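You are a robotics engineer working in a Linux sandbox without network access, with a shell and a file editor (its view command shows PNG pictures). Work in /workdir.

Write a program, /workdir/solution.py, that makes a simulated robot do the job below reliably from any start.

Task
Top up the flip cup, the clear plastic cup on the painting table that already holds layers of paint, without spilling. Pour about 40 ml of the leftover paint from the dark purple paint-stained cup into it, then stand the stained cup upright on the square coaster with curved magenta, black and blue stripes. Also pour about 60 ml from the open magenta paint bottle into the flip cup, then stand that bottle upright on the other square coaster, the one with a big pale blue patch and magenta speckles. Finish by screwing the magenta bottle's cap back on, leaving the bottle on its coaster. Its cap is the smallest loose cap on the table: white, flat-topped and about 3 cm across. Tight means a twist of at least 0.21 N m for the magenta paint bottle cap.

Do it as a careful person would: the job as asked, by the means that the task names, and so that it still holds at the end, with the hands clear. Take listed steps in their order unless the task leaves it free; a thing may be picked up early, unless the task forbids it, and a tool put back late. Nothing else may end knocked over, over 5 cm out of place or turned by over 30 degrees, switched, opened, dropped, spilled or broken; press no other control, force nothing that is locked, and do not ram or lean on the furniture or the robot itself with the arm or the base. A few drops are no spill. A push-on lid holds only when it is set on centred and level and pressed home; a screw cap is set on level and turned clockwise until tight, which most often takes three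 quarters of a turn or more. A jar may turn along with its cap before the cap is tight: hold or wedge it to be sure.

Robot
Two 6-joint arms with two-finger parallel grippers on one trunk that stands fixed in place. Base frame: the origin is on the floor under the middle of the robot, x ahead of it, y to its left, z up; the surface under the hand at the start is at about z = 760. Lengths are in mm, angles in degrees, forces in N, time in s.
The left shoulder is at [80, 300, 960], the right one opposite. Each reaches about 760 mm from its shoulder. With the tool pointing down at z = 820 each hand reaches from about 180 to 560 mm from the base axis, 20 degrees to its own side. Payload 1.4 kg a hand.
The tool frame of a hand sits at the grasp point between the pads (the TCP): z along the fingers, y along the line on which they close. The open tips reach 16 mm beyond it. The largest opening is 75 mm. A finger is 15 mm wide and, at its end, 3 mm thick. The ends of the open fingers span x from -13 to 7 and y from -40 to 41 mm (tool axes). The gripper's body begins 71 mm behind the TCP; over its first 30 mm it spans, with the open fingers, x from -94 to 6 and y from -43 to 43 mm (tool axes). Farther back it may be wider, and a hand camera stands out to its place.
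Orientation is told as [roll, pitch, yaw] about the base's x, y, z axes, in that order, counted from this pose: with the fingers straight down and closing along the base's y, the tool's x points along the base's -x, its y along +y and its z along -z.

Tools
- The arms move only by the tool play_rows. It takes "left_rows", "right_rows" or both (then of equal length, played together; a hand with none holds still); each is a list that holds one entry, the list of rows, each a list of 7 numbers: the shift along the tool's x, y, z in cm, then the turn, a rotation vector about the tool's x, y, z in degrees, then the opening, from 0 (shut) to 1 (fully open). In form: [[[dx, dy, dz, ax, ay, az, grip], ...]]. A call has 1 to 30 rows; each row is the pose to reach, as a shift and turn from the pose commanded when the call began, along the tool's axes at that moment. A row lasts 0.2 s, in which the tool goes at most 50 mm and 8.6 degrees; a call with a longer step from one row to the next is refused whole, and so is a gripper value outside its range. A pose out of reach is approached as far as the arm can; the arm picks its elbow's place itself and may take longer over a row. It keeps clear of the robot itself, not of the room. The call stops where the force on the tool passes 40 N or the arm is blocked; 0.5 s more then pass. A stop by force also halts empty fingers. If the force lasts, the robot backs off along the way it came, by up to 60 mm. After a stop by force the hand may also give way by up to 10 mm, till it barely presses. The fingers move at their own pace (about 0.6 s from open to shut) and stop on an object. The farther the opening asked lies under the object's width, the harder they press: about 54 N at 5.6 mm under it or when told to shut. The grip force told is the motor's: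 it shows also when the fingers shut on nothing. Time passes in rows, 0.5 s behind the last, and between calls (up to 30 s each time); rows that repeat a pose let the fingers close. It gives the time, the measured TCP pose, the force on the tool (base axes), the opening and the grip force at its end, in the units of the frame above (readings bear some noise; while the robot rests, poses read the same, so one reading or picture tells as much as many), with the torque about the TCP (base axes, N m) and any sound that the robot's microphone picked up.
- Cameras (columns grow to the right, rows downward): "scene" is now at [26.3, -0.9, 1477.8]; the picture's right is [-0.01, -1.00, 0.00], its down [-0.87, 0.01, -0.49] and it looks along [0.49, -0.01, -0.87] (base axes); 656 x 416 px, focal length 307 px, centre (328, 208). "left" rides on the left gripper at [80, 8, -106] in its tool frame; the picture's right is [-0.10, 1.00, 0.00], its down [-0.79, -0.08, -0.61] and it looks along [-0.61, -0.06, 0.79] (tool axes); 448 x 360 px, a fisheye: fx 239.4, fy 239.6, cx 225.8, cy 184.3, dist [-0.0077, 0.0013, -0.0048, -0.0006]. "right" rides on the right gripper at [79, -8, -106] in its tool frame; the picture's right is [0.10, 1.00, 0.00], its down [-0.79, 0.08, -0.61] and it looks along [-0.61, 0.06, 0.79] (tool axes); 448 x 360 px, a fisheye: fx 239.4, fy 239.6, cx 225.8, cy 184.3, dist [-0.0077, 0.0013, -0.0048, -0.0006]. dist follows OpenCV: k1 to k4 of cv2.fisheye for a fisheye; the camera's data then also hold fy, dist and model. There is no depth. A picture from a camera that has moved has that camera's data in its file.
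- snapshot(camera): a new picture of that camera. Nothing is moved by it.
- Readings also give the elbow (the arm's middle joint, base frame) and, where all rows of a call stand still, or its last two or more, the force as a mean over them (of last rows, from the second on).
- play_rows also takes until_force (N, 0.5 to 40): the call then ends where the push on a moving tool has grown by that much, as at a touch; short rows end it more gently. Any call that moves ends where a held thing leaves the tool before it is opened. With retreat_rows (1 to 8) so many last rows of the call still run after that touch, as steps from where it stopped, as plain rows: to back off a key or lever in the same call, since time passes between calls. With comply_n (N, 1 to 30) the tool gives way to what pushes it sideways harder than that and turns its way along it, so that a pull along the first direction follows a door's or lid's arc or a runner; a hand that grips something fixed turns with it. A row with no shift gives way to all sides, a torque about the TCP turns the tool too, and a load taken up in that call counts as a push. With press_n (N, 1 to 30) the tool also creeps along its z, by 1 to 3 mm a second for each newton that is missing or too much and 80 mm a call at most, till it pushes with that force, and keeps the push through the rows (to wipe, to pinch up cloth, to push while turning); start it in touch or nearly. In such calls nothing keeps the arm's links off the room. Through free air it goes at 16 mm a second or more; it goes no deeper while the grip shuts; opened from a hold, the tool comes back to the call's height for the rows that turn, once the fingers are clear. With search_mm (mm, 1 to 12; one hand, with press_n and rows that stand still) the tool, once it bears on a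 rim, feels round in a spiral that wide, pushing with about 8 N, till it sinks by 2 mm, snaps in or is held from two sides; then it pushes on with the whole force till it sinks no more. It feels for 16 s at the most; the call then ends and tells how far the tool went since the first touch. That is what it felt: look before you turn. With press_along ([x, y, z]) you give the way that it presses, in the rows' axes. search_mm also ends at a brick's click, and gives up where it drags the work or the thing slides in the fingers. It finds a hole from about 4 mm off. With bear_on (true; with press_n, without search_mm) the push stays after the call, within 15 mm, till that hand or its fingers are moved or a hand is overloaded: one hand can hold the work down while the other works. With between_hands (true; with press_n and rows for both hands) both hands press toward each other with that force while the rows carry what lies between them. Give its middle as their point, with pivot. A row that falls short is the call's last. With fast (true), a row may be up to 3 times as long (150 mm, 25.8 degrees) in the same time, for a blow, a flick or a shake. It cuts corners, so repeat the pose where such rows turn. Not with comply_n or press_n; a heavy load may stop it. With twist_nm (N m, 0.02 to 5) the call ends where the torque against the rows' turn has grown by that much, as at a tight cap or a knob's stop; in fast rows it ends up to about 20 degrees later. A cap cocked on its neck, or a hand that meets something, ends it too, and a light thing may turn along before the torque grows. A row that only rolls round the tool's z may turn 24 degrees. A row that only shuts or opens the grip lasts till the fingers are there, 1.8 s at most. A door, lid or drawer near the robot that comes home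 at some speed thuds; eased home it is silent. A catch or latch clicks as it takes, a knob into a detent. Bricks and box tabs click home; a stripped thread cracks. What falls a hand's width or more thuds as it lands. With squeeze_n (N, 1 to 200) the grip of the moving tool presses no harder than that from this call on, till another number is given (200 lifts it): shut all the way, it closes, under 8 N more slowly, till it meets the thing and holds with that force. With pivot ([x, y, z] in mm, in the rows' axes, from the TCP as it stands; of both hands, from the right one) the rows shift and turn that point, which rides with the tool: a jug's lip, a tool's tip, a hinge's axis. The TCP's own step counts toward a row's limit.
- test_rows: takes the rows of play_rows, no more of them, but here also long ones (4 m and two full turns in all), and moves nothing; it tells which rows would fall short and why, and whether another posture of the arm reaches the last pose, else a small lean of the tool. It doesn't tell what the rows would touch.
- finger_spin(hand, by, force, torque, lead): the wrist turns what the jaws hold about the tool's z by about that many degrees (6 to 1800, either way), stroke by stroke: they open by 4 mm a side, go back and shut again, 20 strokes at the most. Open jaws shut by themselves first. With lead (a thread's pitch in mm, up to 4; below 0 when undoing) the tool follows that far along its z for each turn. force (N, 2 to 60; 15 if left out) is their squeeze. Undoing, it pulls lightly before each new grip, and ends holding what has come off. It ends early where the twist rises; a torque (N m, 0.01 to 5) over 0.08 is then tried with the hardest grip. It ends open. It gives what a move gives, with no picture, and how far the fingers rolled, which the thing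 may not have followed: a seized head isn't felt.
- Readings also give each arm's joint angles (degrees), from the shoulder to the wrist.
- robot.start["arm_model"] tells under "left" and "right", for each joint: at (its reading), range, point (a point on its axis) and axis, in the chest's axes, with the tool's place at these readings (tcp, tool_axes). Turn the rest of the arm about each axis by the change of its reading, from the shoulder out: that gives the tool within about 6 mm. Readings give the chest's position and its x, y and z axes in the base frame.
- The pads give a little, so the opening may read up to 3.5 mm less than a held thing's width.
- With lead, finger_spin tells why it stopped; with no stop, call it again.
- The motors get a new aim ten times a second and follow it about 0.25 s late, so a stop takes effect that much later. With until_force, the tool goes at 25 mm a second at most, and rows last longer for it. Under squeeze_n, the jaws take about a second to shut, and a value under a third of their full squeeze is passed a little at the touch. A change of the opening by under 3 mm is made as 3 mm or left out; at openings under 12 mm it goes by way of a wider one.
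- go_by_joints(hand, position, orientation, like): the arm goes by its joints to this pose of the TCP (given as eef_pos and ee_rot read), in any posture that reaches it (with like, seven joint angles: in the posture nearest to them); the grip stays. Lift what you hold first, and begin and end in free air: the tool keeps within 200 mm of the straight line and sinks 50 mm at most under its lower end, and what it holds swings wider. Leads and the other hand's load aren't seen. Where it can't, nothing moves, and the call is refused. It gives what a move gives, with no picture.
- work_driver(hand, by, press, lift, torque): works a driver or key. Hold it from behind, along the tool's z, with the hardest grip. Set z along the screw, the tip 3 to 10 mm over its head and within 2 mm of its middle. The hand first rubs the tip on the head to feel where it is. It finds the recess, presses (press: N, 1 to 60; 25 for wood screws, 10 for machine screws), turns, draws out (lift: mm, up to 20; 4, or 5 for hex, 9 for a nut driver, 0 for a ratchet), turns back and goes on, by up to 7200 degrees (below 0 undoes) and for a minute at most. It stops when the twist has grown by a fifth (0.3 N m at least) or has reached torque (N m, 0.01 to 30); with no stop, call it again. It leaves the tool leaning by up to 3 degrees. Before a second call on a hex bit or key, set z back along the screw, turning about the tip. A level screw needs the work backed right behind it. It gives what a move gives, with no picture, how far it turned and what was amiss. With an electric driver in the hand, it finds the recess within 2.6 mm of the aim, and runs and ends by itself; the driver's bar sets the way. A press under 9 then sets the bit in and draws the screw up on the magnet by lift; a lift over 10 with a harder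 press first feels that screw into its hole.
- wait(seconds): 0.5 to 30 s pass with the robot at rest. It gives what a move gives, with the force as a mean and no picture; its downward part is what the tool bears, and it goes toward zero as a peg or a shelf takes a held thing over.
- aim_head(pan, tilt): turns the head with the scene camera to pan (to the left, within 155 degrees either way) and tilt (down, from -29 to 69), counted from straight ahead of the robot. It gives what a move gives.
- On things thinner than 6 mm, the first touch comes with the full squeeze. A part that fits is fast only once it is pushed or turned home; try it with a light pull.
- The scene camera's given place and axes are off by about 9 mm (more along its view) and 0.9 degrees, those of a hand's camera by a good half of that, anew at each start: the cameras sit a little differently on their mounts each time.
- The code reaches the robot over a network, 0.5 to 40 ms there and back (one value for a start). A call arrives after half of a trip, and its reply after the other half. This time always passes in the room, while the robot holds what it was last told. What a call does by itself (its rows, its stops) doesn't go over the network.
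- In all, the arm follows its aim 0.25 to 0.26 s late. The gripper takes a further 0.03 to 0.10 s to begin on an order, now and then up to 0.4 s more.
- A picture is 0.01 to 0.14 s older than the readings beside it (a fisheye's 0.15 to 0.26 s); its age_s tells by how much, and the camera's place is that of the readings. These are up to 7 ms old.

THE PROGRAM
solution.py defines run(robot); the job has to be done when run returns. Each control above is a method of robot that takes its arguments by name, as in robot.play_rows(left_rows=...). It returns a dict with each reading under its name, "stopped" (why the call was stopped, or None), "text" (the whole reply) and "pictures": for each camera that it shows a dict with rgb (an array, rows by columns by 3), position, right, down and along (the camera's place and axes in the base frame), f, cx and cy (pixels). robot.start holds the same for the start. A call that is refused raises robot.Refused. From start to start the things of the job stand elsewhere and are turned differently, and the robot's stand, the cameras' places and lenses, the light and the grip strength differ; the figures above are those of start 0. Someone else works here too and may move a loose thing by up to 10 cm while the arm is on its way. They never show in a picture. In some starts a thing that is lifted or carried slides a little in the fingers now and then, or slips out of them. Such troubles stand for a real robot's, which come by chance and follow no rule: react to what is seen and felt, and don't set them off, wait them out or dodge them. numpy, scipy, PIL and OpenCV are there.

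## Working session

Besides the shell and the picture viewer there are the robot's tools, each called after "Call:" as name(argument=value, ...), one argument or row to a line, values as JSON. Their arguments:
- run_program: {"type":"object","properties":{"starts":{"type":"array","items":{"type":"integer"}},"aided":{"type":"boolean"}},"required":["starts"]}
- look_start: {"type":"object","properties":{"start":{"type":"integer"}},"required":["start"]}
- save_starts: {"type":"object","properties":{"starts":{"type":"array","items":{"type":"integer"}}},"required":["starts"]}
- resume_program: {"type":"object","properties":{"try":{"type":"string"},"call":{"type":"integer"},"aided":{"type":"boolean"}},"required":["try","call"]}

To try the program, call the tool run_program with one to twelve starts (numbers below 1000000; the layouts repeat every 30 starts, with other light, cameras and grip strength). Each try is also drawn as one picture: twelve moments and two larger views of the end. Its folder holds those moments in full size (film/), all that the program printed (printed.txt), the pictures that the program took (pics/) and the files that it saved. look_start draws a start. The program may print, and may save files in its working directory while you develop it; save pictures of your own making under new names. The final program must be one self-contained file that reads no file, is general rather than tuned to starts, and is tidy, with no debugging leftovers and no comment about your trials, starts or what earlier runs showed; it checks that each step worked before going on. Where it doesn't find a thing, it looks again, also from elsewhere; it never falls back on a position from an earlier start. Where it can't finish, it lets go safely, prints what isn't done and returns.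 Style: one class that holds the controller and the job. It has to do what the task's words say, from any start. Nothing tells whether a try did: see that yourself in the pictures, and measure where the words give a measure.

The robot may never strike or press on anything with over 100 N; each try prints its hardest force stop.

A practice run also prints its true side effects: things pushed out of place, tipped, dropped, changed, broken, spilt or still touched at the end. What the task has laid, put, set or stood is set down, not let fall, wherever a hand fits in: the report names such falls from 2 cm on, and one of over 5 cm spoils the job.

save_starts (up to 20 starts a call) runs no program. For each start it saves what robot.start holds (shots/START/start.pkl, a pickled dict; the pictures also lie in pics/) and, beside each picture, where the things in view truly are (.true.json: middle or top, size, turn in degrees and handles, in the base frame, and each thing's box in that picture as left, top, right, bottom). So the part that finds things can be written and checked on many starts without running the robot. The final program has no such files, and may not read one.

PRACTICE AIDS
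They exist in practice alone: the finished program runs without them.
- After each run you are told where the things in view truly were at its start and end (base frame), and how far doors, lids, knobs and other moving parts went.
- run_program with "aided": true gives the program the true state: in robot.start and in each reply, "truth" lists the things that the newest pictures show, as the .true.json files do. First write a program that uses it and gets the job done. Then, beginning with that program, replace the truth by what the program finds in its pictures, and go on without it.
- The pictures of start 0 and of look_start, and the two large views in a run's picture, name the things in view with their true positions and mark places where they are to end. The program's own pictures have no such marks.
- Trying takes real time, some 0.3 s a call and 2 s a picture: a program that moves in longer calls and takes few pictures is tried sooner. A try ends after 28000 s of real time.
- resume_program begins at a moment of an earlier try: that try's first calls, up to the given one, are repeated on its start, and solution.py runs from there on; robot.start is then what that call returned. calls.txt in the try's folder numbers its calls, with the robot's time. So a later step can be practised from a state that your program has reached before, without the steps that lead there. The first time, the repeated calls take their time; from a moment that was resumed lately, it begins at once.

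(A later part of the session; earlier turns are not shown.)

```bash
cd /workdir; cat src/3_control.py src/4_find.py
```

```text
class PaintJob:
    """The controller of both arms, and the job."""

    def __init__(self, robot):
        self.robot = robot
        self.reading = dict(robot.start)
        self.calibration = np.zeros(48)
        self.covariance = np.diag(np.r_[SCENE_SPREAD, ARM_SPREAD, ARM_SPREAD] ** 2)
        self.scene = None
        self.things = {}
        self.level = USUAL_LEVEL
        self.missing = {}
        self.arms = {}
        for side in SIGN:
            place, axes = self.read_pose(side)
            camera = self.make_view(side, robot.start['pictures'][side])
            self.arms[side] = SimpleNamespace(
                aim=(place, axes), lag=np.zeros(6), grip=1.0, held=None,
                seen_at=self.joints(side), mount=(axes.T @ (camera.place - place),
                                                  axes.T @ camera.axes))

    # ---- Readings and calibration ----

    def call(self, tool, **arguments):
        reply = getattr(self.robot, tool)(**arguments)
        self.reading.update(reply)
        return reply

    def read_pose(self, side):
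        axes = Rotation.from_euler('xyz', self.reading[side + '_ee_rot'], degrees=True)
        return np.array(self.reading[side + '_eef_pos'], float), axes.as_matrix() @ TOOL_DOWN

    def joints(self, side):
        return inverse(side, *self.read_pose(side))

    def width(self, side):
        return self.reading[side + '_gripper_width']

    def true_skeleton(self, side, q, calibration=None):
        errors = (self.calibration if calibration is None else calibration)[PART[side]]
        joints, place, axes = skeleton(side, q + errors[OFFSET] + errors[DRIFT])
        return joints + errors[SHIFT], place + errors[SHIFT], axes

    def pose(self, side):
        """Where the tool truly is."""
        return self.true_skeleton(side, self.joints(side))[1:]

    def held_pose(self, side):
        """Foot point and axes of what a hand holds."""
        (place, axes), held = self.pose(side), self.arms[side].held
        return place + axes @ held.foot, axes @ held.axes

    def tool_pose(self, side, foot, axes):
        """The tool's pose that gives the held thing this foot point and these axes."""
        held = self.arms[side].held
        tool = axes @ held.axes.T
        return foot - tool @ held.foot, tool

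    def joints_for(self, side, pose):
        """The joint readings at which the tool truly has this pose."""
        errors = self.calibration[PART[side]]
        return inverse(side, pose[0] - errors[SHIFT], pose[1]) - errors[OFFSET] - errors[DRIFT]

    def mount(self, side, calibration):
        error = calibration[PART[side]][MOUNT]
        place, axes = self.arms[side].mount
        return place + error[:3], turn(error[3:]) @ axes

    def place_camera(self, view, calibration):
        """Set a view's place and axes according to a calibration."""
        if view.camera == 'scene':
            error = calibration[PART['scene']]
            view.place, view.axes = view.told[0] + error[:3], turn(error[3:]) @ view.told[1]
        else:
            _, place, axes = self.true_skeleton(view.camera, view.joints, calibration)
            shift, rotation = self.mount(view.camera, calibration)
            view.place, view.axes = place + axes @ shift, axes @ rotation

    def refine(self, misfit, start, tolerance):
        """Calibration and covariance that weigh pixel misfits against what is known so far."""
        root = np.linalg.cholesky(self.covariance)
        state = np.linalg.solve(root, start - self.calibration)
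        for _ in range(4):
            calibration = self.calibration + root @ state
            error = misfit(calibration)
            slope = np.array([misfit(calibration + 1e-3 * step) - error for step in root.T]) * 1e3
            weight = 1 / (tolerance * np.sqrt(1 + (error ** 2).sum(1, keepdims=True) / tolerance ** 2))
            slope = (slope * weight).reshape(len(state), -1)
            information = slope @ slope.T + np.eye(len(state))
            state -= np.linalg.solve(information, slope @ (error * weight).ravel() + state)
        return self.calibration + root @ state, root @ np.linalg.inv(information) @ root.T

    def register(self, view):
        """Update the calibration from the cloth in a hand's view; tell whether it was found."""
        arm, scene = self.arms[view.camera], self.scene
        drift = np.arange(48)[PART[view.camera]][DRIFT]
        kept = np.exp(-np.linalg.norm(view.joints - arm.seen_at) / 40 - 0.02)
        arm.seen_at = view.joints
        self.calibration[drift] *= kept
        self.covariance[drift] *= kept
        self.covariance[:, drift] *= kept
        self.covariance[drift, drift] += (1 - kept ** 2) * ARM_SPREAD[DRIFT] ** 2

        def misfit(calibration):
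            self.place_camera(view, calibration)
            self.place_camera(scene, calibration)
            return project(view, on_table(scene, there)) - here

        rough = self.covariance.diagonal()[PART[view.camera]][OFFSET].max() > 2
        result, found = (self.calibration, self.covariance), False
        for search, tolerance in ((24, 4), (8, 2), (4, 1)) if rough else ((7, 2), (4, 1)):
            self.place_camera(view, result[0])
            self.place_camera(scene, result[0])
            here, there = match_cloth(view, scene, search)
            if len(here) < 10:
                break
            if search > 10:
                error = misfit(result[0])
                alike = np.linalg.norm(error[:, None] - error, axis=-1) < 9
                here, there = (pixels[alike[alike.sum(1).argmax()]] for pixels in (here, there))
            result = self.refine(misfit, result[0], tolerance)
        else:
            fitting = np.linalg.norm(misfit(result[0]), axis=1) < 1.6
            found = fitting.sum() >= max(10, 0.45 * len(fitting))
        if found:
            self.calibration, self.covariance = result
        self.place_camera(view, self.calibration)
        self.place_camera(scene, self.calibration)
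        return found

    def calibrate_mount(self, side, views):
        """Fix the camera's place on the hand from the open fingertips, dark in all views."""
        bright = np.sort([view.rgb.mean(-1, dtype=np.float32) for view in views], 0)[-1]
        limit = 0.45 * (np.percentile(bright[170:260, 100:350], 10)
                        + np.percentile(bright[130:200, 100:350], 60))
        dark = cv2.resize(bright[120:250], None, fx=4, fy=4, interpolation=cv2.INTER_CUBIC) < limit
        labels = cv2.connectedComponents(dark.astype(np.uint8))[1]
        points = FINGERTIP * [[1, -1, 1], [1, 1, 1]]

        def tips(calibration):
            place, axes = self.mount(side, calibration)
            return to_pixels(views[0], (points - place) @ axes)

        seen = []
        for (column, _), outward in zip(tips(self.calibration), (-1, 1)):
            rows, columns = np.nonzero(labels == labels[4 * 110, int(4 * (column + 18 * outward))])
            top = rows.min()
            seen.append([(columns[rows < top + 16].mean() - 1.5) / 4, (top - 2) / 4 + 120])
        if np.abs(tips(self.calibration) - seen).max() < 20:
            self.calibration, self.covariance = self.refine(
                lambda calibration: tips(calibration) - seen, self.calibration, 0.8)

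    # ---- Pictures ----

    def make_view(self, camera, picture):
        left, _, right = np.linalg.svd(np.c_[picture['right'], picture['down'], picture['along']])
        told = np.array(picture['position'], float), left @ right
        fisheye = picture.get('model') == 'fisheye'
        return SimpleNamespace(
            camera=camera, rgb=np.ascontiguousarray(picture['rgb']), told=told,
            place=told[0], axes=told[1], joints=self.joints(camera) if camera in SIGN else None,
            focal=np.array([picture['f'], picture.get('fy', picture['f'])]),
            centre=np.array([picture['cx'], picture['cy']]) - 0.5,
            level=self.level, edges={}, lens=np.r_[picture['dist'][::-1], 1] if fisheye else None)

    def snapshot(self, camera):
        view = self.make_view(camera, self.call('snapshot', camera=camera)['pictures'][camera])
        self.place_camera(view, self.calibration)
        return view

    def look(self, camera):
        """A calibrated view, with the parts that the robot itself hides marked."""
        self.call('wait', seconds=0.5)
        view = self.snapshot(camera)
        view.open = self.open_part(view)
        if camera in SIGN:
            view.registered = self.register(view)
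        return view

    def open_part(self, view):
        """Mask that is 1 where the robot is not in the way."""
        mask = np.ones(view.rgb.shape[:2], np.uint8)
        ball = ring(12) @ view.axes.T
        for side in SIGN:
            place, axes = self.pose(side)
            if side != view.camera:
                for sphere in self.spheres(side, self.joints(side), with_load=False):
                    hide(mask, view, sphere[:3] + ball * (sphere[3] + 6))
                continue
            half = self.width(side) / 2
            for sign in (-1, 1):
                finger = [(7, half - 1, 17), (7, half + 4, 17), (-9, half - 1, 16),
                          (-94, half - 1, -62), (7, half - 1, -64), (7, half + 24, -52)]
                hide(mask, view, place + (np.array(finger) * [1, sign, 1]) @ axes.T)
            body = itertools.product((-94, 8), np.linspace(-45, 45, 5), (-100, -62))
            hide(mask, view, place + np.array(list(body)) @ axes.T)
        if view.lens is not None:
            lit = np.zeros_like(mask)
            mask &= cv2.circle(lit, tuple(view.centre.astype(int).tolist()), 245, 1, -1)
        return mask.astype(np.float32)

    # ---- Motion ----

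    def send(self, side, poses, **options):
        """Play commanded poses, one a row; return the reason if the robot stopped early."""
        arm = self.arms[side]
        for first in range(0, len(poses), 30):
            part, (place, axes) = poses[first:first + 30], arm.aim
            rows = [np.r_[axes.T @ (p - place) / 10, turn_vector(axes.T @ a), arm.grip].tolist()
                    for p, a in part]
            reply = self.call('play_rows', **{side + '_rows': [rows]}, **options)
            arm.aim = part[-1]
            trouble = reply['stopped'] or ('out of reach' in reply['text'] and 'out of reach')
            if trouble or 'press_n' in options:
                arm.aim, arm.lag = self.read_pose(side), np.zeros(6)
            self.check_grip(side, trouble)
            if trouble:
                return trouble
        return None

    def check_grip(self, side, trouble):
        """Give up the present step if the fingers have lost what they held."""
        arm = self.arms[side]
        if arm.held and arm.grip == 0:
            if trouble:
                self.call('wait', seconds=1.0)
            if self.width(side) < GRASPS[arm.held.name].widths[0] - 6:
                name = arm.held.name
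                self.things[name], arm.held = np.r_[self.held_pose(side)[0][:2], TABLE], None
                raise RuntimeError(f'the {name} slipped out of the fingers')

    def follow(self, side, path, pace=1.0, **options):
        """Go through joint readings, keeping the present sag and allowing for joint friction."""
        arm = self.arms[side]
        path = np.vstack([self.joints(side), *path])
        poses = [forward(side, q) for q in path]
        steps = [max(np.linalg.norm(b[0] - a[0]) / 30,
                     np.linalg.norm(turn_vector(a[1].T @ b[1])) / 5, 1e-6)
                 for a, b in zip(poses, poses[1:])]
        along = np.r_[0, np.cumsum(steps)] / pace
        count = int(along[-1] * 1.1) + 1
        speeds = np.minimum(np.minimum(np.arange(count), np.arange(count)[::-1]) + 1, 3.0)
        while along[-1] * speeds.max() > speeds.sum():
            speeds = np.insert(speeds, len(speeds) // 2, 3.0)
        stations = np.cumsum(speeds) / speeds.sum() * along[-1]
        last = path[0]
        sag = inverse(side, *arm.aim) - last - JOINT_FRICTION * arm.lag
        commands = []
        for q in np.array([np.interp(stations, along, joint) for joint in path.T]).T:
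            arm.lag = np.clip(arm.lag + (q - last) / 0.1, -1, 1)
            last = q
            commands.append(forward(side, np.clip(q + sag + JOINT_FRICTION * arm.lag,
                                                  JOINT_RANGE[:, 0] + 0.3, JOINT_RANGE[:, 1] - 0.3)))
        return self.send(side, commands, **options)

    def glide(self, side, pose, pace=0.4, **options):
        """Move the tool along a straight line."""
        path = [self.joints_for(side, step) for step in straight(self.pose(side), pose)]
        return self.follow(side, path, pace, **options)

    def settle(self, side, pose, tolerance=1.2):
        """Work off what sag and friction have left of the way to a pose."""
        for _ in range(4):
            place, axes = self.pose(side)
            if max(np.linalg.norm(place - pose[0]),
                   2 * np.linalg.norm(turn_vector(axes.T @ pose[1]))) < tolerance:
                break
            if self.glide(side, pose):
                break

    def set_grip(self, side, opening, **options):
        arm = self.arms[side]
        arm.grip = opening
        self.send(side, [arm.aim] * (6 if opening == 0 else 3), **options)

    # ---- Planning ----

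    def spheres(self, side, q, with_load=True, width=None):
        joints, place, axes = self.true_skeleton(side, q)
        spheres = arm_spheres(side, joints, place, axes, width or self.width(side))
        held = self.arms[side].held
        if held and with_load:
            points = place + (held.foot + held.skin @ held.axes.T) @ axes.T
            spheres = np.vstack([spheres, np.c_[points, np.zeros(len(points))]])
        return spheres

    def clearance(self, side, path, ignore=(), other=None, width=None):
        """Least gap to the things, table, far clutter, trunk and other arm at each step."""
        if other is None:
            other = self.spheres(OTHER[side], self.joints(OTHER[side]))
        spheres = np.array([self.spheres(side, q, width=width) for q in path])
        points, radii = spheres[..., :3], spheres[..., 3]
        x, y, z = np.moveaxis(points, -1, 0)
        gaps = [z - TABLE + 14, np.maximum(x - 30, np.abs(y) - 100),
                np.hypot((x - 165).clip(0), (z - 905).clip(0)) + np.where(radii > 45, 100, 0)]
        gaps += [distance_to(SHAPES[name], points - foot) + (14 if name in PATTERNS else 0)
                 for name, foot in self.things.items() if name not in ignore]
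        if 'flip cup' in self.things:
            edge = max(self.things['flip cup'][0] + 60, 640)
            gaps += [np.maximum(edge + depth - x, z - TABLE - height)
                     for depth, height in ((0, 85), (150, 300))]
        if len(other):
            squares = ((points ** 2).sum(-1)[..., None] + (other[:, :3] ** 2).sum(1)
                       - 2 * points @ other[:, :3].T)
            gaps.append((np.sqrt(np.abs(squares)) - other[:, 3]).min(-1) - 12)
        return (np.min(gaps, 0) - radii).min(1)

    def merit(self, side, poses, enough=35, **options):
        """How well a set of poses keeps off obstacles and joint stops; below 0 if it does not."""
        path = [self.joints_for(side, pose) for pose in poses]
        margin = joint_margin(path) - 2
        if margin < 0:
            return margin - 100
        gap = self.clearance(side, path, **options).min()
        return gap if gap < 0 else np.sqrt(min(gap / enough, 1) * min(margin / 12, 1))

    def swing(self, side, start, end):
        """Joint readings from one pose to another, by the joints; a held thing stays upright."""
        first, last = self.joints_for(side, start), self.joints_for(side, end)
        path = np.linspace(first, last, int(np.abs(last - first).max() / 3) + 2)[1:]
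        held = self.arms[side].held
        if held is None or held.name == 'cap':
            return list(path)
        leans = np.linspace(start[1] @ held.axes[:, 2], end[1] @ held.axes[:, 2], len(path) + 1)[1:]
        poses = [self.true_skeleton(side, q)[1:] for q in path]
        return [self.joints_for(side, (place, turn_onto(axes @ held.axes[:, 2], lean) @ axes))
                for (place, axes), lean in zip(poses, leans)]

    def candidate_paths(self, side, goal, exits):
        """Reachable ways to a pose that begin with one of some shifts, the shortest first."""
        start = self.pose(side)
        routes, least = [], min(0.5, joint_margin(self.joints(side)) - 0.5)
        detours = [None] if self.arms[side].held else [None, self.home(side)]
        detours += [((start[0] + goal[0]) / 2 * [1, 1, 0] + [x, y * SIGN[side], 1040],
                     start[1] @ turn(turn_vector(start[1].T @ goal[1]) / 2))
                    for x, y in ((0, 0), (-80, 0), (0, 120), (60, 60))]
        for shift, drop, via in itertools.product(exits, RISES, detours):
            high, over = (start[0] + shift, start[1]), (goal[0] + drop * UP, goal[1])
            stations = [high, over] if via is None else [high, via, over]
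            length = sum(np.linalg.norm(a[0] - b[0]) for a, b in zip(stations, stations[1:]))
            routes.append((length + np.linalg.norm(shift) + drop + 100 * len(stations), stations))
        for _, stations in sorted(routes, key=lambda route: route[0]):
            if joint_margin([self.joints_for(side, pose) for pose in stations]) < least:
                continue
            path = [self.joints_for(side, pose) for pose in straight(start, stations[0])]
            for a, b in zip(stations, stations[1:]):
                path += self.swing(side, a, b)
            path += [self.joints_for(side, pose) for pose in straight(stations[-1], goal)]
            if joint_margin(path) >= least:
                yield path

    def route(self, side, goal):
        """A short way to a pose that keeps clear of everything, or None."""
        ends = self.clearance(side, [self.joints(side), self.joints_for(side, goal)])
        best, most = None, -np.inf
        for exits in (np.multiply.outer(RISES, UP), np.vstack([ring(6) * 40 + z * UP for z in (40, 100)])):
            for path in itertools.islice(self.candidate_paths(side, goal, exits), 100):
                moved = np.abs(np.array(path)[:, None] - [path[0], path[-1]]).max(-1)
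                gaps = self.clearance(side, path)
                spare = (gaps - np.minimum((ends - 3 + moved * 1.5).min(1), 30)).min()
                if spare >= 0:
                    return path
                if spare > most and (spare > -18 or gaps.min() > 0):
                    best, most = path, spare
            if most > -14:
                break
        return best

    def pursue(self, side, path):
        """Follow a route to its end, or give up the present step."""
        if path is None:
            raise RuntimeError(f'the {side} hand has no clear way')
        trouble = self.follow(side, path, 0.6 if self.arms[side].held else 1.0)
        if trouble:
            raise RuntimeError(f'the {side} hand was stopped: {trouble}')

    def travel(self, side, goal):
        self.pursue(side, self.route(side, goal))

    def approach(self, side, path, name, watcher):
        """Follow a route toward a thing, unless a look on the way shows that it was moved."""
        known, zone = self.things[name], SHAPES[name] + [0, MOVED_BY]
        if path is not None and zone[-1, 0] > 30:
            stop = np.argmax([(distance_to(zone, spheres[:, :3] - known) - spheres[:, 3]).min() < 12
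                              for spheres in (self.spheres(side, q) for q in path)])
            if stop > 2:
                self.pursue(side, path[:stop])
                self.find(name, [self.look(watcher)])
                if np.linalg.norm(self.things[name] - known) > 15:
                    return False
                path = path[stop:]
        self.pursue(side, path)
        return True

    @staticmethod
    def home(side):
        return np.array([340.0, 340.0 * SIGN[side], 1015.0]), attitude(0, 72)

    def calibrate(self):
        """Take the scene picture that all others refer to, and let each hand see the table."""
        for side in SIGN:
            place, axes = self.pose(side)
            self.glide(side, (place + 100 * UP, axes), 1.0)
            self.travel(side, self.home(side))
        self.call('aim_head', pan=0, tilt=55)
        self.scene = self.look('scene')
        self.scene.cloth = self.scene.open
        views = []
        for side, sign in SIGN.items():
            own = [self.look(side)]
            for x, y, azimuth, pitch in ((370, 170, 10, 75), (520, 190, 5, 60), (420, 130, 70, 66)):
                self.travel(side, (np.array([x, y * sign, 1000.0]), attitude(-azimuth * sign, pitch)))
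                own.append(self.look(side))
            self.travel(side, self.home(side))
            if sum(view.registered for view in own) < 2:
                raise RuntimeError(f'the {side} camera does not recognise the table')
            self.calibrate_mount(side, own)
            views += [view for view in own if view.registered]
        scene = PART['scene']
        gain = self.covariance[:, scene] @ np.linalg.inv(self.covariance[scene, scene])
        self.covariance -= 0.9999 * gain @ self.covariance[scene]
        return [view for view in views if self.register(view)]


    # ---- Finding things ----

    def mask_for(self, name, view):
        """Where in a view neither the robot nor another thing hides a thing."""
        mask = view.open.copy()
        bodies = {other: (foot, np.eye(3)) for other, foot in self.things.items()}
        bodies.update({arm.held.name: self.held_pose(side)
                       for side, arm in self.arms.items() if arm.held})
        reach = np.linalg.norm(bodies[name][0] - view.place) if name in bodies else np.inf
        for other, (foot, axes) in bodies.items():
            behind = np.linalg.norm(foot - view.place) > reach + 20 and name not in PATTERNS
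            if other != name and SHAPES[other][-1, 0] > 30 and not behind:
                hide(mask, view, foot + (skin(SHAPES[other]) * 1.04) @ axes.T)
        return mask

    def search(self, name, views, centre, reach):
        masks = [self.mask_for(name, view) for view in views]
        if name in PATTERNS:
            return search_coaster(name, views, masks, centre, reach)
        taken = [(foot, SHAPES[name][0, 1] + SHAPES[other][0, 1])
                 for other, foot in self.things.items() if other != name and other not in PATTERNS]
        return search_round(name, views, masks, centre, reach, taken)

    def find(self, name, views):
        """Measure a thing's place anew, also if it was moved; tell whether it was seen."""
        known = self.things[name]
        foot, match = self.search(name, views, known, 15)
        if match < GOOD_MATCH[name] + 0.1:
            if all(view.camera in SIGN for view in views):
                views = views + [self.look('scene')]
            joint = self.search(name, views, known, 15)
            elsewhere, better = self.search(name, views, known, 135)
            if better > joint[1] + 0.07:
                foot, match = elsewhere, better
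            elif joint[1] > match:
                foot, match = joint
        if match >= GOOD_MATCH[name]:
            self.things[name] = foot
        return match >= GOOD_MATCH[name]

    def check_hold(self, side, views):
        """Measure how far the held thing has slid and turned between the fingers."""
        held, (place, axes) = self.arms[side].held, self.pose(side)
        spread = np.zeros((4, 6))
        spread[0, :3], spread[1, :3], spread[2, 3:] = 3 * axes[:, 0], 3 * axes[:, 2], 5 * axes[:, 1]
        spread[3, :3] = 7 * axes @ held.axes[:, 2]
        masks = [self.mask_for(held.name, view) for view in views]
        if held.name == 'cap':
            spread[:3] *= 0.6
            spread[3, :3] = 0.7 * axes[:, 1]
            masks = [np.ones_like(mask) for mask in masks]
        foot, lean, match, before = fit_pose(held.name, views, masks, place, *self.held_pose(side), spread)
        if match >= 0.8 * GOOD_MATCH[held.name] and (match > before + 0.06 or held.name == 'cap'):
            held.foot, held.axes = axes.T @ (foot - place), axes.T @ lean

    def glance(self):
        """See in the scene camera whether anything has been moved."""
        view = self.look('scene')
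        for name, known in self.things.items():
            covered = any(np.linalg.norm(foot - known) < 40 and foot[2] > known[2]
                          for foot in self.things.values())
            if name == 'cap' or covered:
                continue
            _, match = self.search(name, [view], known, 10)
            if match < GOOD_MATCH[name]:
                foot, better = self.search(name, [view], known, 135)
                if better > max(GOOD_MATCH[name], match) + 0.07:
                    self.things[name] = foot

    def viewpoints(self, side, name, height, ranges, elevations, busy=()):
        """Poses from which a hand sees a thing past the other arm's poses, best first."""
        other = OTHER[side]
        path = [self.joints_for(other, pose) for pose in busy] or [self.joints(other)]
        arm = np.vstack([self.spheres(other, q) for q in path])
        screen = np.vstack([self.spheres(other, q, with_load=False) for q in path])
        target = self.things[name] + height * UP
        shift = self.mount(side, self.calibration)[0]
        rest = self.joints_for(side, self.home(side))
        choices = []
        for azimuth, reach, elevation, off, roll in itertools.product(
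                range(-120, 121, 15), ranges, elevations, (12, 26), (0, -90, 90, 180)):
            axes = attitude(azimuth, elevation, roll)
            camera = target - reach * axes[:, 2]
            sight = np.linspace(target, camera, 20)[4:] + np.multiply.outer([-18, 0, 18], axes[:, 1])[:, None]
            axes = axes @ turn([0, off, 0])
            pose = camera - axes @ shift, axes
            merit = self.merit(side, [pose], 45, other=arm)
            if merit < 0.3:
                continue
            sight = sight.reshape(-1, 3)
            free = min([(np.linalg.norm(sight[:, None] - screen[:, :3], axis=-1) - screen[:, 3]).min()]
                       + [distance_to(SHAPES[thing], sight - foot).min()
                          for thing, foot in self.things.items() if thing != name])
            if name == 'flip cup':
                free = min(free, (np.linalg.norm(sight[:, None] - arm[:, :3], axis=-1) - arm[:, 3]).min())
            effort = np.abs(self.joints_for(side, pose) - rest).sum() / 1200 + reach / 500
            choices.append((merit + min(free, 15) / 25 - effort, azimuth, pose))
        choices.sort(key=lambda choice: -choice[0])
        distinct = []
        for _, azimuth, pose in choices:
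            if all(abs(azimuth - earlier) > 25 for earlier, _ in distinct):
                distinct.append((azimuth, pose))
        return [pose for _, pose in distinct]

    def watch(self, side, name, height=10, ranges=(280, 350, 440), elevations=(40, 55), busy=()):
        """Bring a free hand's camera to where it sees a thing; return that view."""
        views = []
        for _ in range(3):
            for pose in self.viewpoints(side, name, height, ranges, elevations, busy)[:4]:
                path = self.route(side, pose)
                if path is None:
                    continue
                if not self.approach(side, path, name, side):
                    break
                views.append(self.look(side))
                if self.find(name, views[-1:]):
                    return views[-1]
            else:
                break
        foot, match = self.search(name, views + [self.look('scene')], *WORKSPACE)
        if match < 0.85 * GOOD_MATCH[name] or not views:
            raise RuntimeError(f'the {name} cannot be found')
        self.things[name] = foot
        return views[-1]

    def survey(self):
        """Calibrate, and find all things of the job."""
        views = self.calibrate()
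        for name in ('cup', 'bottle', 'flip cup', 'striped coaster', 'pale coaster', 'cap'):
            some = [self.scene] + views[1::2]
            self.things[name], match = self.search(name, some, *WORKSPACE)
            if match < GOOD_MATCH[name]:
                self.watch('left' if self.things[name][1] > 0 else 'right', name)
        for name, foot in self.things.items():
            hide(self.scene.cloth, self.scene, foot + skin(SHAPES[name]) * [0.9, 0.9, 1])
```

```bash
cd /workdir; cat src/5_handle.py src/6_pour.py
```

```text
    # ---- Taking and setting down ----

    @staticmethod
    def way_in(grasp, foot, azimuth):
        axes = attitude(azimuth, grasp.pitch, grasp.roll)
        return [(foot - back * heading(azimuth) + up * UP, axes) for back, up in grasp.way]

    def grasp_merit(self, side, name, grasp, azimuth):
        way = self.way_in(grasp, self.things[name], azimuth)
        return (self.merit(side, way, ignore=[name], width=75 * grasp.opening)
                - abs(azimuth - np.mean(grasp.azimuths)) / 1000)

    def reach_for(self, side, name, grasp, azimuth):
        """Go in on a thing, looking on the way, and grip it; back out if that fails."""
        planned = self.things[name]
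        self.arms[side].grip = grasp.opening
        self.travel(side, self.way_in(grasp, planned, azimuth)[0])
        for stage in range(len(grasp.way)):
            pose = self.way_in(grasp, self.things[name], azimuth)[stage]
            if self.glide(side, pose, 0.35):
                break
            self.settle(side, pose)
            if stage == len(grasp.way) - 1:
                continue
            view, known = self.look(side), self.things[name]
            foot, match = self.search(name, [view], known, 12)
            if match < (0.6 if stage else 0.9) * GOOD_MATCH[name] or np.linalg.norm(foot - planned) > 14:
                break
            if name == 'bottle':
                foot = foot - heading(azimuth) * (heading(azimuth) @ (foot - known))
            if match >= 0.9 * GOOD_MATCH[name]:
                self.things[name] = foot
        else:
            self.set_grip(side, 0.0, squeeze_n=grasp.squeeze)
            if grasp.widths[0] < self.width(side) < grasp.widths[1]:
                return True
            self.set_grip(side, grasp.opening)
        for pose in self.way_in(grasp, planned, azimuth)[:stage][::-1]:
            self.glide(side, pose)
        return False

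    def grip(self, side, name, grasps, extra_merit=lambda pose: 0):
        """Find a thing where it stands and shut the fingers on it; return their azimuth."""
        for _ in range(4):
            self.glance()
            self.watch(side, name)
            choices = [(self.grasp_merit(side, name, grasp, azimuth), grasp, azimuth)
                       for grasp in grasps for azimuth in grasp.azimuths]
            choices = [(merit + extra_merit(self.way_in(grasp, self.things[name], azimuth)[-1]),
                        grasp, azimuth) for merit, grasp, azimuth in choices if merit > -8]
            for _, grasp, azimuth in sorted(choices, key=lambda choice: -choice[0])[:8]:
                if self.route(side, self.way_in(grasp, self.things[name], azimuth)[0]) is not None:
                    break
            else:
                raise RuntimeError(f'the {name} is out of reach')
            if self.reach_for(side, name, grasp, azimuth):
                return azimuth
        raise RuntimeError(f'the {name} could not be gripped')

    def take(self, side, name):
        """Grip a thing and lift it, unless the hand holds it already."""
        arm = self.arms[side]
        if arm.held:
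            return
        azimuth = self.grip(side, name, [GRASPS[name]])
        place, axes = self.pose(side)
        origin = self.things.pop(name)
        arm.held = SimpleNamespace(
            name=name, origin=origin, azimuth=azimuth, skin=skin(SHAPES[name]),
            foot=axes.T @ (origin - place) * [1, 0, 1], axes=axes.T @ turn([0, 0, azimuth]))
        self.glide(side, (place + 70 * UP, axes))
        self.settle(side, (place + 70 * UP, axes), 4)

    def set_down(self, side, foot, azimuth):
        """Lower the held thing till it stands, let go and draw back."""
        arm, facing = self.arms[side], turn([0, 0, azimuth])
        name = arm.held.name
        near = self.tool_pose(side, foot + 14 * UP, facing)
        self.glide(side, near)
        self.settle(side, near, 2)
        for _ in range(9):
            height = self.held_pose(side)[0][2]
            self.glide(side, self.tool_pose(side, np.r_[foot[:2], height - 5], facing), 0.15)
            if self.held_pose(side)[0][2] > height - 2 and height < foot[2] + 8:
                break
        self.relax(side)
        self.things[name], arm.held = np.r_[self.held_pose(side)[0][:2], foot[2]], None
        self.release(side)

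    def relax(self, side):
        """Bring the command back to where the tool is, so that it presses on nothing."""
        arm = self.arms[side]
        self.send(side, [pose for step in straight(arm.aim, self.read_pose(side))
                         for pose in (step, step)])
        arm.lag = np.zeros(6)

    def release(self, side, distance=70):
        """Open the fingers and draw them back from what stands between them."""
        self.set_grip(side, 1.0)
        self.glide(side, self.drawn_back(self.pose(side), distance), 0.35)

    @staticmethod
    def drawn_back(pose, distance=70):
        place, axes = pose
        if axes[2, 2] < -0.85:
            return place + 45 * UP, axes
        return place - distance * axes[:, 2] * [1, 1, 0] / np.hypot(*axes[:2, 2]) + 6 * UP, axes

    def stand_on(self, side, name, coaster):
        """Stand a thing on a coaster, watched by the other hand."""
        watcher, azimuths = OTHER[side], GRASPS[name].azimuths

        def top():
            return self.things[coaster] + COASTER_SHAPE[-1, 0] * UP

        def poses(azimuth):
            place, axes = self.tool_pose(side, top(), turn([0, 0, azimuth]))
            return [(place + 45 * UP, axes), (place, axes), self.drawn_back((place, axes))]

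        self.take(side, name)
        self.glance()
        for _ in range(4):
            planned = self.things[coaster]
            azimuth = max(azimuths, key=lambda azimuth: self.merit(
                side, poses(azimuth), ignore=[coaster], other=(), width=75)
                - abs(azimuth - np.mean(azimuths)) / 1000)
            self.watch(watcher, coaster, busy=poses(azimuth) + [self.pose(side)])
            if np.linalg.norm(self.things[coaster] - planned) > 15:
                continue
            self.travel(side, poses(azimuth)[0])
            view = self.look(watcher)
            self.check_hold(side, [view, self.look('scene')])
            self.find(coaster, [view])
            if np.linalg.norm(self.things[coaster] - planned) < 15:
                break
        else:
            raise RuntimeError(f'the {coaster} does not stay in place')
        self.set_down(side, top(), azimuth)
        if not self.stands_on(name, coaster, [self.look(watcher), self.look('scene')]):
            raise RuntimeError(f'the {name} is not seen standing on the {coaster}')
        self.go_home()

    def stands_on(self, name, coaster, views):
        """Whether a thing is seen upright and near the middle of a coaster."""
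        seen = self.find(name, views)
        foot, match = self.search(coaster, views, self.things[coaster], MOVED_BY + 20)
        if match >= GOOD_MATCH[coaster] and np.linalg.norm(foot - self.things[coaster]) > 20:
            self.things[coaster] = foot
        return seen and np.linalg.norm((self.things[name] - self.things[coaster])[:2]) < 22

    def go_home(self):
        """Take the empty hands out of the way, the higher one first."""
        for side in sorted(SIGN, key=lambda side: -self.pose(side)[0][2]):
            away = np.linalg.norm(self.pose(side)[0] - self.home(side)[0])
            if not self.arms[side].held and away > 30:
                self.travel(side, self.home(side))

    # ---- Pouring ----

    def pour_pose(self, side, way, tilt, rise=0):
        """The tool's pose that tilts the held thing with its lip over the flip cup, just clear."""
        held, flip = self.arms[side].held, self.things['flip cup']
        azimuth, toward = way
        height, radius = SHAPES[held.name][-1]
        lean = turn(np.cross(UP, heading(toward)) * tilt)
        axes = lean @ turn([0, 0, azimuth])
        foot = flip - 6 * heading(toward) - lean @ (radius * heading(toward) + height * UP)
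        place, tool = self.tool_pose(side, foot, axes)
        hand = arm_spheres(side, np.zeros((4, 3)), place, tool, self.width(side))[:HAND_SPHERES]
        body = np.vstack([hand, np.c_[foot + held.skin @ axes.T, np.zeros(len(held.skin))]])
        aside = np.hypot(*(body[:, :2] - flip[:2]).T) - FLIP_SHAPE[-1, 1] - body[:, 3]
        below = body[:, 3] + POUR_GAP - np.maximum(aside - 8, 0) * 1.2 - (body[:, 2] - flip[2])
        return place + (FLIP_SHAPE[-1, 0] + below.max() + rise) * UP, tool

    def pour_poses(self, side, way):
        tilts = POURS[self.arms[side].held.name].tilts
        return [self.pour_pose(side, way, tilts[0], 40)] + [self.pour_pose(side, way, t) for t in tilts]

    def plan_pour(self, side):
        """Azimuth of the fingers and direction of a low pour from the hand's own side."""
        held, choices = self.arms[side].held, []
        lip = held.foot + held.axes[:, 2] * SHAPES[held.name][-1, 0]
        for azimuth, aside in itertools.product(range(-130, 91, 5), (45, 60, 75, 90)):
            for way in ((azimuth, azimuth - aside), (azimuth, azimuth + aside)):
                across = -SIGN[side] * heading(way[1])[1]
                if across < 0:
                    continue
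                poses = self.pour_poses(side, way)
                merit = self.merit(side, poses, ignore=['flip cup'], other=())
                fall = (poses[3][0] + poses[3][1] @ lip)[2] - TABLE - FLIP_SHAPE[-1, 0]
                choices.append((merit - fall / 300 + across / 5, merit, way))
        _, merit, way = max(choices)
        if merit < 0:
            raise RuntimeError('the flip cup is out of reach')
        return way

    def approach_flip_cup(self, side):
        """Bring the watching hand and the paint to the flip cup; return the way to pour."""
        watcher = OTHER[side]
        self.glance()
        for _ in range(4):
            planned = self.things['flip cup']
            way = self.plan_pour(side)
            poses = self.pour_poses(side, way)
            self.watch(watcher, 'flip cup', 70, (270, 310, 360), (50, 58), poses + [self.pose(side)])
            if (np.linalg.norm(self.things['flip cup'] - planned) > 15
                    or not self.approach(side, self.route(side, poses[0]), 'flip cup', watcher)):
                continue
            view = self.look(watcher)
            self.check_hold(side, [view, self.look('scene')])
            if self.find('flip cup', [view]) and np.linalg.norm(self.things['flip cup'] - planned) < 15:
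                return way, view
        raise RuntimeError('the flip cup cannot be kept in view')

    def read_gauge(self, side, gauge):
        """Update the paint level; tell whether it was clear and whether paint is falling."""
        for _ in range(2):
            view = self.snapshot(OTHER[side])
            level, contrast = paint_level(gauge, view, self.level - 4, self.level + 9)
            if contrast > 0.35 * gauge.contrast:
                self.level, view.open = level, self.open_part(view)
                return True, stream_shows(gauge, view, self.mask_for('flip cup', view))
        return False, False

    def dose(self, side, way, gauge, wanted):
        """Tilt till the level will end at the wanted one; return the tilt and if the level told."""
        plan = POURS[self.arms[side].held.name]
        tilt, streams, history = plan.tilts[0], [], []
        for _ in range(150):
            clear, falling = self.read_gauge(side, gauge)
            if falling:
                streams = [angle for angle in streams if angle > tilt - 8] + [tilt]
            history.append((self.reading['time_s'], self.level))
            then, before = history[max(len(history) - 3, 0)]
            rate = ML_PER_MM * max(self.level - before, 0) / max(history[-1][0] - then, 0.5)
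            risen = self.level > history[0][1] + 0.9
            if not clear or ML_PER_MM * (wanted - self.level) < plan.tail + 0.5 * rate:
                break
            if len(streams) >= 5 and not risen:
                tilt = min(streams[0] + plan.blind, plan.tilts[-1])
                self.glide(side, self.pour_pose(side, way, tilt))
                self.call('wait', seconds=1.5)
                self.read_gauge(side, gauge)
                if self.level < history[0][1] + 1.5:
                    self.call('wait', seconds=7.0)
                    return tilt, False
            elif risen and rate > 3.5:
                self.call('wait', seconds=0.5)
            elif tilt < plan.tilts[-1]:
                tilt += plan.step if risen else 1.0 if len(streams) > 1 else 2.0
                self.glide(side, self.pour_pose(side, way, tilt))
            else:
                break
        return tilt, True

    def pour(self, side, name):
        """Pour into the flip cup while the other hand watches the level."""
        plan = POURS[name]
        self.take(side, name)
        way, view = self.approach_flip_cup(side)
        gauge = make_gauge(view, self.things['flip cup'])
        self.level, gauge.contrast = paint_level(gauge, view, self.level - 6, self.level + 8)
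        base = self.level - (0 if self.missing else SKIN_HEIGHT)
        wanted = base + self.missing.get(name, plan.amount) / ML_PER_MM
        self.glide(side, self.pour_pose(side, way, plan.tilts[0]))
        self.settle(side, self.pour_pose(side, way, plan.tilts[0]), 3)
        tilt, measured = self.dose(side, way, gauge, wanted)
        self.follow(side, [self.joints_for(side, self.pour_pose(side, way, angle))
                           for angle in np.linspace(tilt, plan.tilts[0], 12)])
        self.call('wait', seconds=3.0)
        self.read_gauge(side, gauge)
        self.glide(side, self.pour_poses(side, way)[0])
        measured = measured or self.level > base + 4
        missing = self.missing[name] = ML_PER_MM * (wanted - self.level) if measured else 0
        if missing > 0.22 * plan.amount:
            raise RuntimeError(f'{missing:.0f} ml from the {name} are still missing')
        print(f'Poured about {plan.amount - missing:.0f} ml from the {name},',
              'by the level.' if measured else 'by the tilt, as the level could not be read.')
        self.go_home()
```

```bash
cd /workdir; cat src/7_cap.py src/8_job.py src/dbg.py
```

```text
    # ---- The cap ----

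    def cap_pose(self, foot, azimuth):
        return self.tool_pose('right', foot, turn([0, 0, azimuth]))

    def cap_azimuth(self):
        x, y, _ = self.held_pose('right')[1][:, 0]
        return np.degrees(np.arctan2(y, x))

    def plan_strokes(self, holder):
        """Merit, start and end of the best stroke on the cap beside the left arm's spheres."""
        mouth = self.things['bottle'] + MOUTH_HEIGHT * UP
        azimuths = np.arange(-40, 116, 8)
        merits = [self.merit('right', [self.cap_pose(mouth + rise * UP, azimuth) for rise in (-13, 34)],
                             20, ignore=['bottle'], other=holder, width=44)
                  for azimuth in azimuths]
        return max((min(merits[k:k + count + 1]) + count / 20, azimuths[k + count], azimuths[k])
                   for count in range(4, 11) for k in range(len(azimuths) - count))

    def steady_bottle(self):
        """Hold the bottle on its coaster with the left hand, leaving room for the right."""
        def room(pose):
            return self.plan_strokes(self.spheres('left', self.joints_for('left', pose), width=57))[0]

        if self.arms['left'].grip > 0:
            self.grip('left', 'bottle', STEADYING_GRASPS, room)
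            self.relax('left')

    def find_mouth(self, mouth):
        """Middle of the bottle's mouth at its known height, as the right hand sees it past the cap."""
        view = self.look('right')
        self.check_hold('right', [view])
        mouth, match = search_mouth(view, mouth)
        if match < GOOD_MATCH['mouth']:
            raise RuntimeError("the bottle's mouth cannot be seen")
        self.things['bottle'] = np.r_[mouth[:2], self.things['bottle'][2]]
        return mouth

    def lower_cap(self, mouth, azimuth):
        """Lower the cap along the neck's axis till it rests; return its height."""
        for rise, tolerance in ((8, 1.2), (3, 0.5)):
            self.glide('right', self.cap_pose(mouth + rise * UP, azimuth), 0.25)
            self.settle('right', self.cap_pose(mouth + rise * UP, azimuth), tolerance)
        heights = [self.held_pose('right')[0][2]]
        while len(heights) < 3 or heights[-3] - heights[-1] > 2 and heights[-1] > mouth[2] - 16:
            self.glide('right', self.cap_pose(np.r_[mouth[:2], heights[-1] - 3], azimuth), 0.1)
            heights.append(self.held_pose('right')[0][2])
        return heights[-1]

    def feel_for_neck(self):
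        """Let the cap, which rests on the rim, search round for the neck; return its height."""
        self.relax('right')
        self.send('right', [self.arms['right'].aim] * 3, press_n=5, search_mm=6,
                  press_along=(-self.pose('right')[1][2]).tolist())
        return self.held_pose('right')[0][2]

    def seat_cap(self, azimuth):
        """Set the cap level on the neck, so that it sinks onto the thread."""
        mouth = self.things['bottle'] + (MOUTH_HEIGHT + FLEX) * UP
        top = mouth[2]
        self.travel('right', self.cap_pose(mouth + 35 * UP, azimuth))
        for attempt, further in enumerate((0, 0, -1.2, 1.2, 0, -2.4, 2.4)):
            for rise, tolerance in ((33, 1.5), (27, 1.2)):
                self.settle('right', self.cap_pose(mouth + rise * UP, azimuth), tolerance)
                mouth = self.find_mouth(mouth)
            rim = height = self.lower_cap(mouth + further * heading(azimuth), azimuth)
            if attempt and height > top - 7:
                height = self.feel_for_neck()
            if height < top - 7:
                self.relax('right')
                return self.held_pose('right')[0]
            self.lift_cap(14)
            mouth[2] = np.clip(rim + 0.7 * FLEX, top - 4, top + 4)
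        self.lift_cap(20)
        raise RuntimeError('the cap does not go onto the neck')

    def lift_cap(self, rise):
        place, axes = self.pose('right')
        self.glide('right', (place + rise * UP, axes), 0.25)

    def swivel(self, foot, azimuth, **options):
        """Turn the right hand about the bottle's axis; return the angle and any stop."""
        start = self.cap_azimuth()
        path = [self.joints_for('right', self.cap_pose(foot, angle))
                for angle in np.linspace(start, azimuth, int(abs(azimuth - start) / 4) + 2)[1:]]
        stopped = self.follow('right', path, 0.9, **options)
        return start - self.cap_azimuth(), stopped

    def prove_twist(self):
        """Wind the hand on in small steps; return the twist that the cap withstands, if enough."""
        arm, start = self.arms['right'], self.cap_azimuth()
        for _ in range(22):
            place, axes = arm.aim
            wound = axes @ turn(-0.6 * arm.held.axes[:, 2])
            if self.send('right', [(place + (axes - wound) @ arm.held.foot, wound)] * 2):
                break
            twist = self.reading['right_ft_torque'][2]
            if twist >= PROVING_TWIST:
                return twist - JOINT_DRAG
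            if start - self.cap_azimuth() > 10:
                break
        return None

    def regrip(self, foot, azimuth):
        """Open the fingers round the cap, turn them to an azimuth and shut them again."""
        self.relax('right')
        self.set_grip('right', 0.58)
        self.swivel(foot, azimuth)
        self.settle('right', self.cap_pose(foot, azimuth), 2)
        self.set_grip('right', 0.0, squeeze_n=GRASPS['cap'].squeeze)

    def screw(self, foot, start, end):
        """Turn the cap clockwise, stroke by stroke, till it is tight; else take it off again."""
        total = 0
        for _ in range(14):
            turned, stopped = self.swivel(foot, end, twist_nm=STOPPING_TWIST)
            total += turned
            twist = stopped and 'torque' in stopped and self.prove_twist()
            if twist and total >= LEAST_TURN:
                print(f'The cap is tight after {total:.0f} degrees, at about {twist:.2f} N m.')
                return
            if twist:
                self.relax('right')
                self.swivel(foot, start)
                for _ in range(int(np.ceil((total - turned) / (start - end)))):
                    self.regrip(foot, end)
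                    self.swivel(foot, start)
                break
            self.regrip(foot, start)
        self.lift_cap(45)
        raise RuntimeError('the cap does not run down its thread')

    def close_bottle(self):
        """Screw the cap on with the right hand while the left one holds the bottle."""
        self.take('right', 'cap')
        self.travel('right', self.home('right'))
        self.steady_bottle()
        _, start, end = self.plan_strokes(self.spheres('left', self.joints('left')))
        self.screw(self.seat_cap(start), start, end)
        self.arms['right'].held = None

    def clear_hands(self):
        """Open the hands that carry nothing and take them out of the way."""
        for side in ('right', 'left'):
            arm = self.arms[side]
            if arm.held:
                continue
            if arm.grip == 0:
                self.relax(side)
                self.release(side, 52)
                self.travel(side, self.home(side))
        self.go_home()

    # ---- The job ----

    def inspect(self):
        """See that all is as asked, and stand anew what has left its coaster."""
        self.clear_hands()
        for side, name, coaster in PLACINGS:
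            if self.arms[side].held or not (
                    self.stands_on(name, coaster, [self.look('scene')])
                    or self.stands_on(name, coaster, [self.watch(side, name), self.look('scene')])):
                self.stand_on(side, name, coaster)
        self.go_home()

    def let_go(self):
        """Put what the hands still carry back where it was taken from, and clear them."""
        for side, arm in self.arms.items():
            held = arm.held
            if held:
                facing = turn([0, 0, held.azimuth])
                self.travel(side, self.tool_pose(side, held.origin + 45 * UP, facing))
                self.set_down(side, held.origin, held.azimuth)
        self.clear_hands()

    def attempt(self, text, step, tries=3):
        """Try a step till it works; tell whether it did."""
        for count in range(tries):
            try:
                if count:
                    self.clear_hands()
                step()
                return True
            except Exception as trouble:
                print(f'Trouble in {text}: {trouble}')
        return False

    def run(self):
        steps = [('finding the things', self.survey)]
        for side, name, coaster in PLACINGS:
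            steps += [(f'pouring from the {name}', partial(self.pour, side, name)),
                      (f'standing the {name} on the {coaster}',
                       partial(self.stand_on, side, name, coaster))]
        steps += [('screwing the cap on', self.close_bottle), ('the final check', self.inspect)]
        for index, (text, step) in enumerate(steps):
            if not self.attempt(text, step):
                self.attempt('letting go', self.let_go, 2)
                print('Not done:', '; '.join(text for text, _ in steps[index:]))
                return
        print('The job is done.')


def run(robot):
    PaintJob(robot).run()

import pickle, traceback, copy, time
NAMES={'cup':'paint stained cup','flip cup':'flip cup','striped coaster':'magenta and black coaster','bottle':'magenta paint bottle','pale coaster':'pale blue and magenta coaster','cap':'magenta paint bottle cap'}
class Dbg(PaintJob):
    n=0; calls=0
    def log(self,*a): print(f"[{self.calls} {self.reading['time_s']:.0f}]",*a,file=self.f,flush=True)
    def call(self,tool,**a):
        r=super().call(tool,**a); self.calls+=1
        with open('record.pkl','ab') as f: pickle.dump((self.calls,tool,a,{k:v for k,v in r.items() if k not in('pictures','text')}),f)
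        for t in r.get('truth') or []: self.T[t['name']]=t; self.fresh[t['name']]=self.calls
        extra=[l for l in r['text'].split('\n') if not l.startswith(('left_','right_','chest','head','time','left joints allow','right joints allow','taken','stops so far')) and l.strip()]
        if extra or r['stopped']: self.log('>>',tool,extra or r['stopped'])
        return r
    def save(self,v,tag):
        d=dict(vars(v)); d['edges']={}; d['open']=np.packbits(v.open>.5) if hasattr(v,'open') else None; d.pop('cloth',0)
        v.n=self.n
        pickle.dump({'view':d,'T':dict(self.T),'things':dict(self.things),'held':{s:(a.held,self.pose(s),self.width(s)) for s,a in self.arms.items()},'t':self.reading['time_s'],'off':self.off},open(f'v{self.n:03d}_{v.camera}_{tag}.pkl','wb')); self.n+=1
    def look(self,c):
        v=super().look(c); self.save(v,'look')
        if c!='scene' and self.things and not v.registered: self.log('unregistered',v.n,c)
        return v
    def heldtruth(self):
        for s,a in self.arms.items():
            if a.held and self.fresh.get(NAMES[a.held.name],-9)>=self.calls-2:
                t=self.T[NAMES[a.held.name]]; f,A=self.held_pose(s); c=f+A[:,2]*{'cup':62,'bottle':85,'cap':8.5}[a.held.name]
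                return 'err',c-t['centre']-self.off,'tilt',round(np.degrees(np.arccos(min(A[2,2],1))),1),t['tilt'],'w',self.width(s)
        return ()
    def check_hold(self,side,views):
        h=self.arms[side].held; f,A=h.foot.copy(),h.axes.copy(); b=self.heldtruth(); super().check_hold(side,views)
        self.log('  hold',h.name,[v.n for v in views],np.array(_last[0][2:])*10,*b,*(('=>',*self.heldtruth()[:4],'d',h.foot-f,round(turn_vector(h.axes@A.T)[1],1)) if (h.foot!=f).any() else ()))
    def rel(self):
        c,b=self.T.get(NAMES['cap']),self.T.get(NAMES['bottle'])
        return ('true rel',np.array(c['centre'])-b['centre']-[0,0,93.5],'tilts',c['tilt'],b['tilt']) if c and b else ()
    def find_mouth(self,g):
        m=super().find_mouth(g); self.log('  mouth',m,'d',m-g,'rel',self.held_pose('right')[0]-m,*self.rel()); return m
    def lower_cap(self,m,az):
        h=super().lower_cap(m,az); self.log('  lowered',self.held_pose('right')[0]-m,self.reading['right_wrist_force'],*self.rel()); return h
    def swivel(self,foot,az,**k):
        r=super().swivel(foot,az,**k); self.log('  swivel',az,round(r[0],1),bool(r[1]),self.held_pose('right')[0]-foot,self.reading['right_wrist_force'],self.reading['right_ft_torque'],self.width('right'),*self.rel(),[self.T[NAMES[k]]['yaw'] for k in('cap','bottle') if self.T]); return r
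    def err(self,name,foot):
        t=self.T.get(NAMES[name]); return (foot-t['centre']-self.off)[:2] if t else foot
    def search(self,name,views,centre,reach):
        foot,m=super().search(name,views,centre,reach)
        if reach!=10 or m<GOOD_MATCH[name]: self.log('search',name,[getattr(v,'n','?') for v in views],reach,self.err(name,foot),round(float(m),2))
        return foot,m
    def survey(self):
        super().survey()
        if self.T: self.off=np.r_[np.mean([self.err(k,f) for k,f in self.things.items()],0),0]
        self.log('off',self.off,self.calibration[:6])
        for s in SIGN: self.log(s,*[self.calibration[PART[s]][k] for k in(OFFSET,SHIFT,MOUNT)])
    def snapshot(self,c):
        self.snap=super().snapshot(c); return self.snap
    def read_gauge(self,side,gauge):
        c,s=super().read_gauge(side,gauge); self.save(self.snap,'pour'); x=self.arms[side]
        self.log('  pour',self.snap.n,np.array([self.level,10*_lv[0][1],s]),round(np.degrees(np.arccos(self.held_pose(side)[1][2,2])),1),self.T[NAMES[x.held.name]]['tilt'] if self.T else ''); return c,s
    def pursue(self,side,path):
        if self.things and path is not None: self.log('pursue',side,self.true_skeleton(side,path[-1])[1],path[-1].round(),len(path))
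        return super().pursue(side,path)
    def send(self,side,poses,**o):
        r=super().send(side,poses,**o)
        if sys._getframe(1).f_code.co_name in('prove_twist','feel_for_neck'): self.log('  twist',round(self.cap_azimuth(),1),self.reading['right_ft_torque'],self.reading['right_wrist_force'],self.held_pose('right')[0],*self.rel(),[self.T[NAMES[k]]['yaw'] for k in('cap','bottle') if self.T])
        return r
    def attempt(self,text,step,tries=3):
        def s():
            try: step()
            except Exception: self.log(traceback.format_exc(limit=-4)); raise
        return super().attempt(text,s,tries)
import sys
_last=[0]; _fit=fit_pose; _lv=[0]; _pl=paint_level
def paint_level(*a): _lv[0]=_pl(*a); return _lv[0]
def fit_pose(*a): _last[0]=_fit(*a); return _last[0]
def _wrap(name):
    def f(self,*a,**k):
        self.log('==',name,*[x for x in a if isinstance(x,(str,int,float,np.integer))])
        if name in CHECK:
            d={k:v for k,v in vars(self).items() if k not in('robot','f','snap')}; d['reading']={k:v for k,v in d['reading'].items() if k!='pictures'}; d['scene']=copy.copy(d['scene']); d['scene'].edges={}
            pickle.dump(d,open(f'state{self.calls:03d}_{name}.pkl','wb'))
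        t=time.process_time(); r=getattr(PaintJob,name)(self,*a,**k)
        if r is not None and not isinstance(r,SimpleNamespace): self.log('  ->',name,r,f'{time.process_time()-t:.0f}s')
        return r
    setattr(Dbg,name,f)
CHECK=('pour','stand_on','close_bottle','steady_bottle','seat_cap','screw')
for _n in('take','pour','stand_on','set_down','reach_for','close_bottle','seat_cap','screw','plan_pour','steady_bottle','release','dose','inspect','stands_on','let_go'):
    if hasattr(PaintJob,_n): _wrap(_n)
STATE=None
def experiment(j): j.run()
def run(robot):
    np.set_printoptions(precision=1,suppress=True,linewidth=170)
    if STATE:
        j=Dbg.__new__(Dbg); vars(j).update(pickle.load(open(STATE,'rb'))); j.robot=robot; j.reading.update(robot.start)
    else:
        j=Dbg(robot); j.T={}; j.fresh={}; j.off=np.zeros(3)
    j.f=open('log.txt','w')
    import builtins; globals()['print']=lambda *a,**k:(builtins.print(*a,**k),k or j.log('PRINT',*a))
    try: experiment(j)
    except Exception: j.log(traceback.format_exc()); print(traceback.format_exc()[-400:])
```

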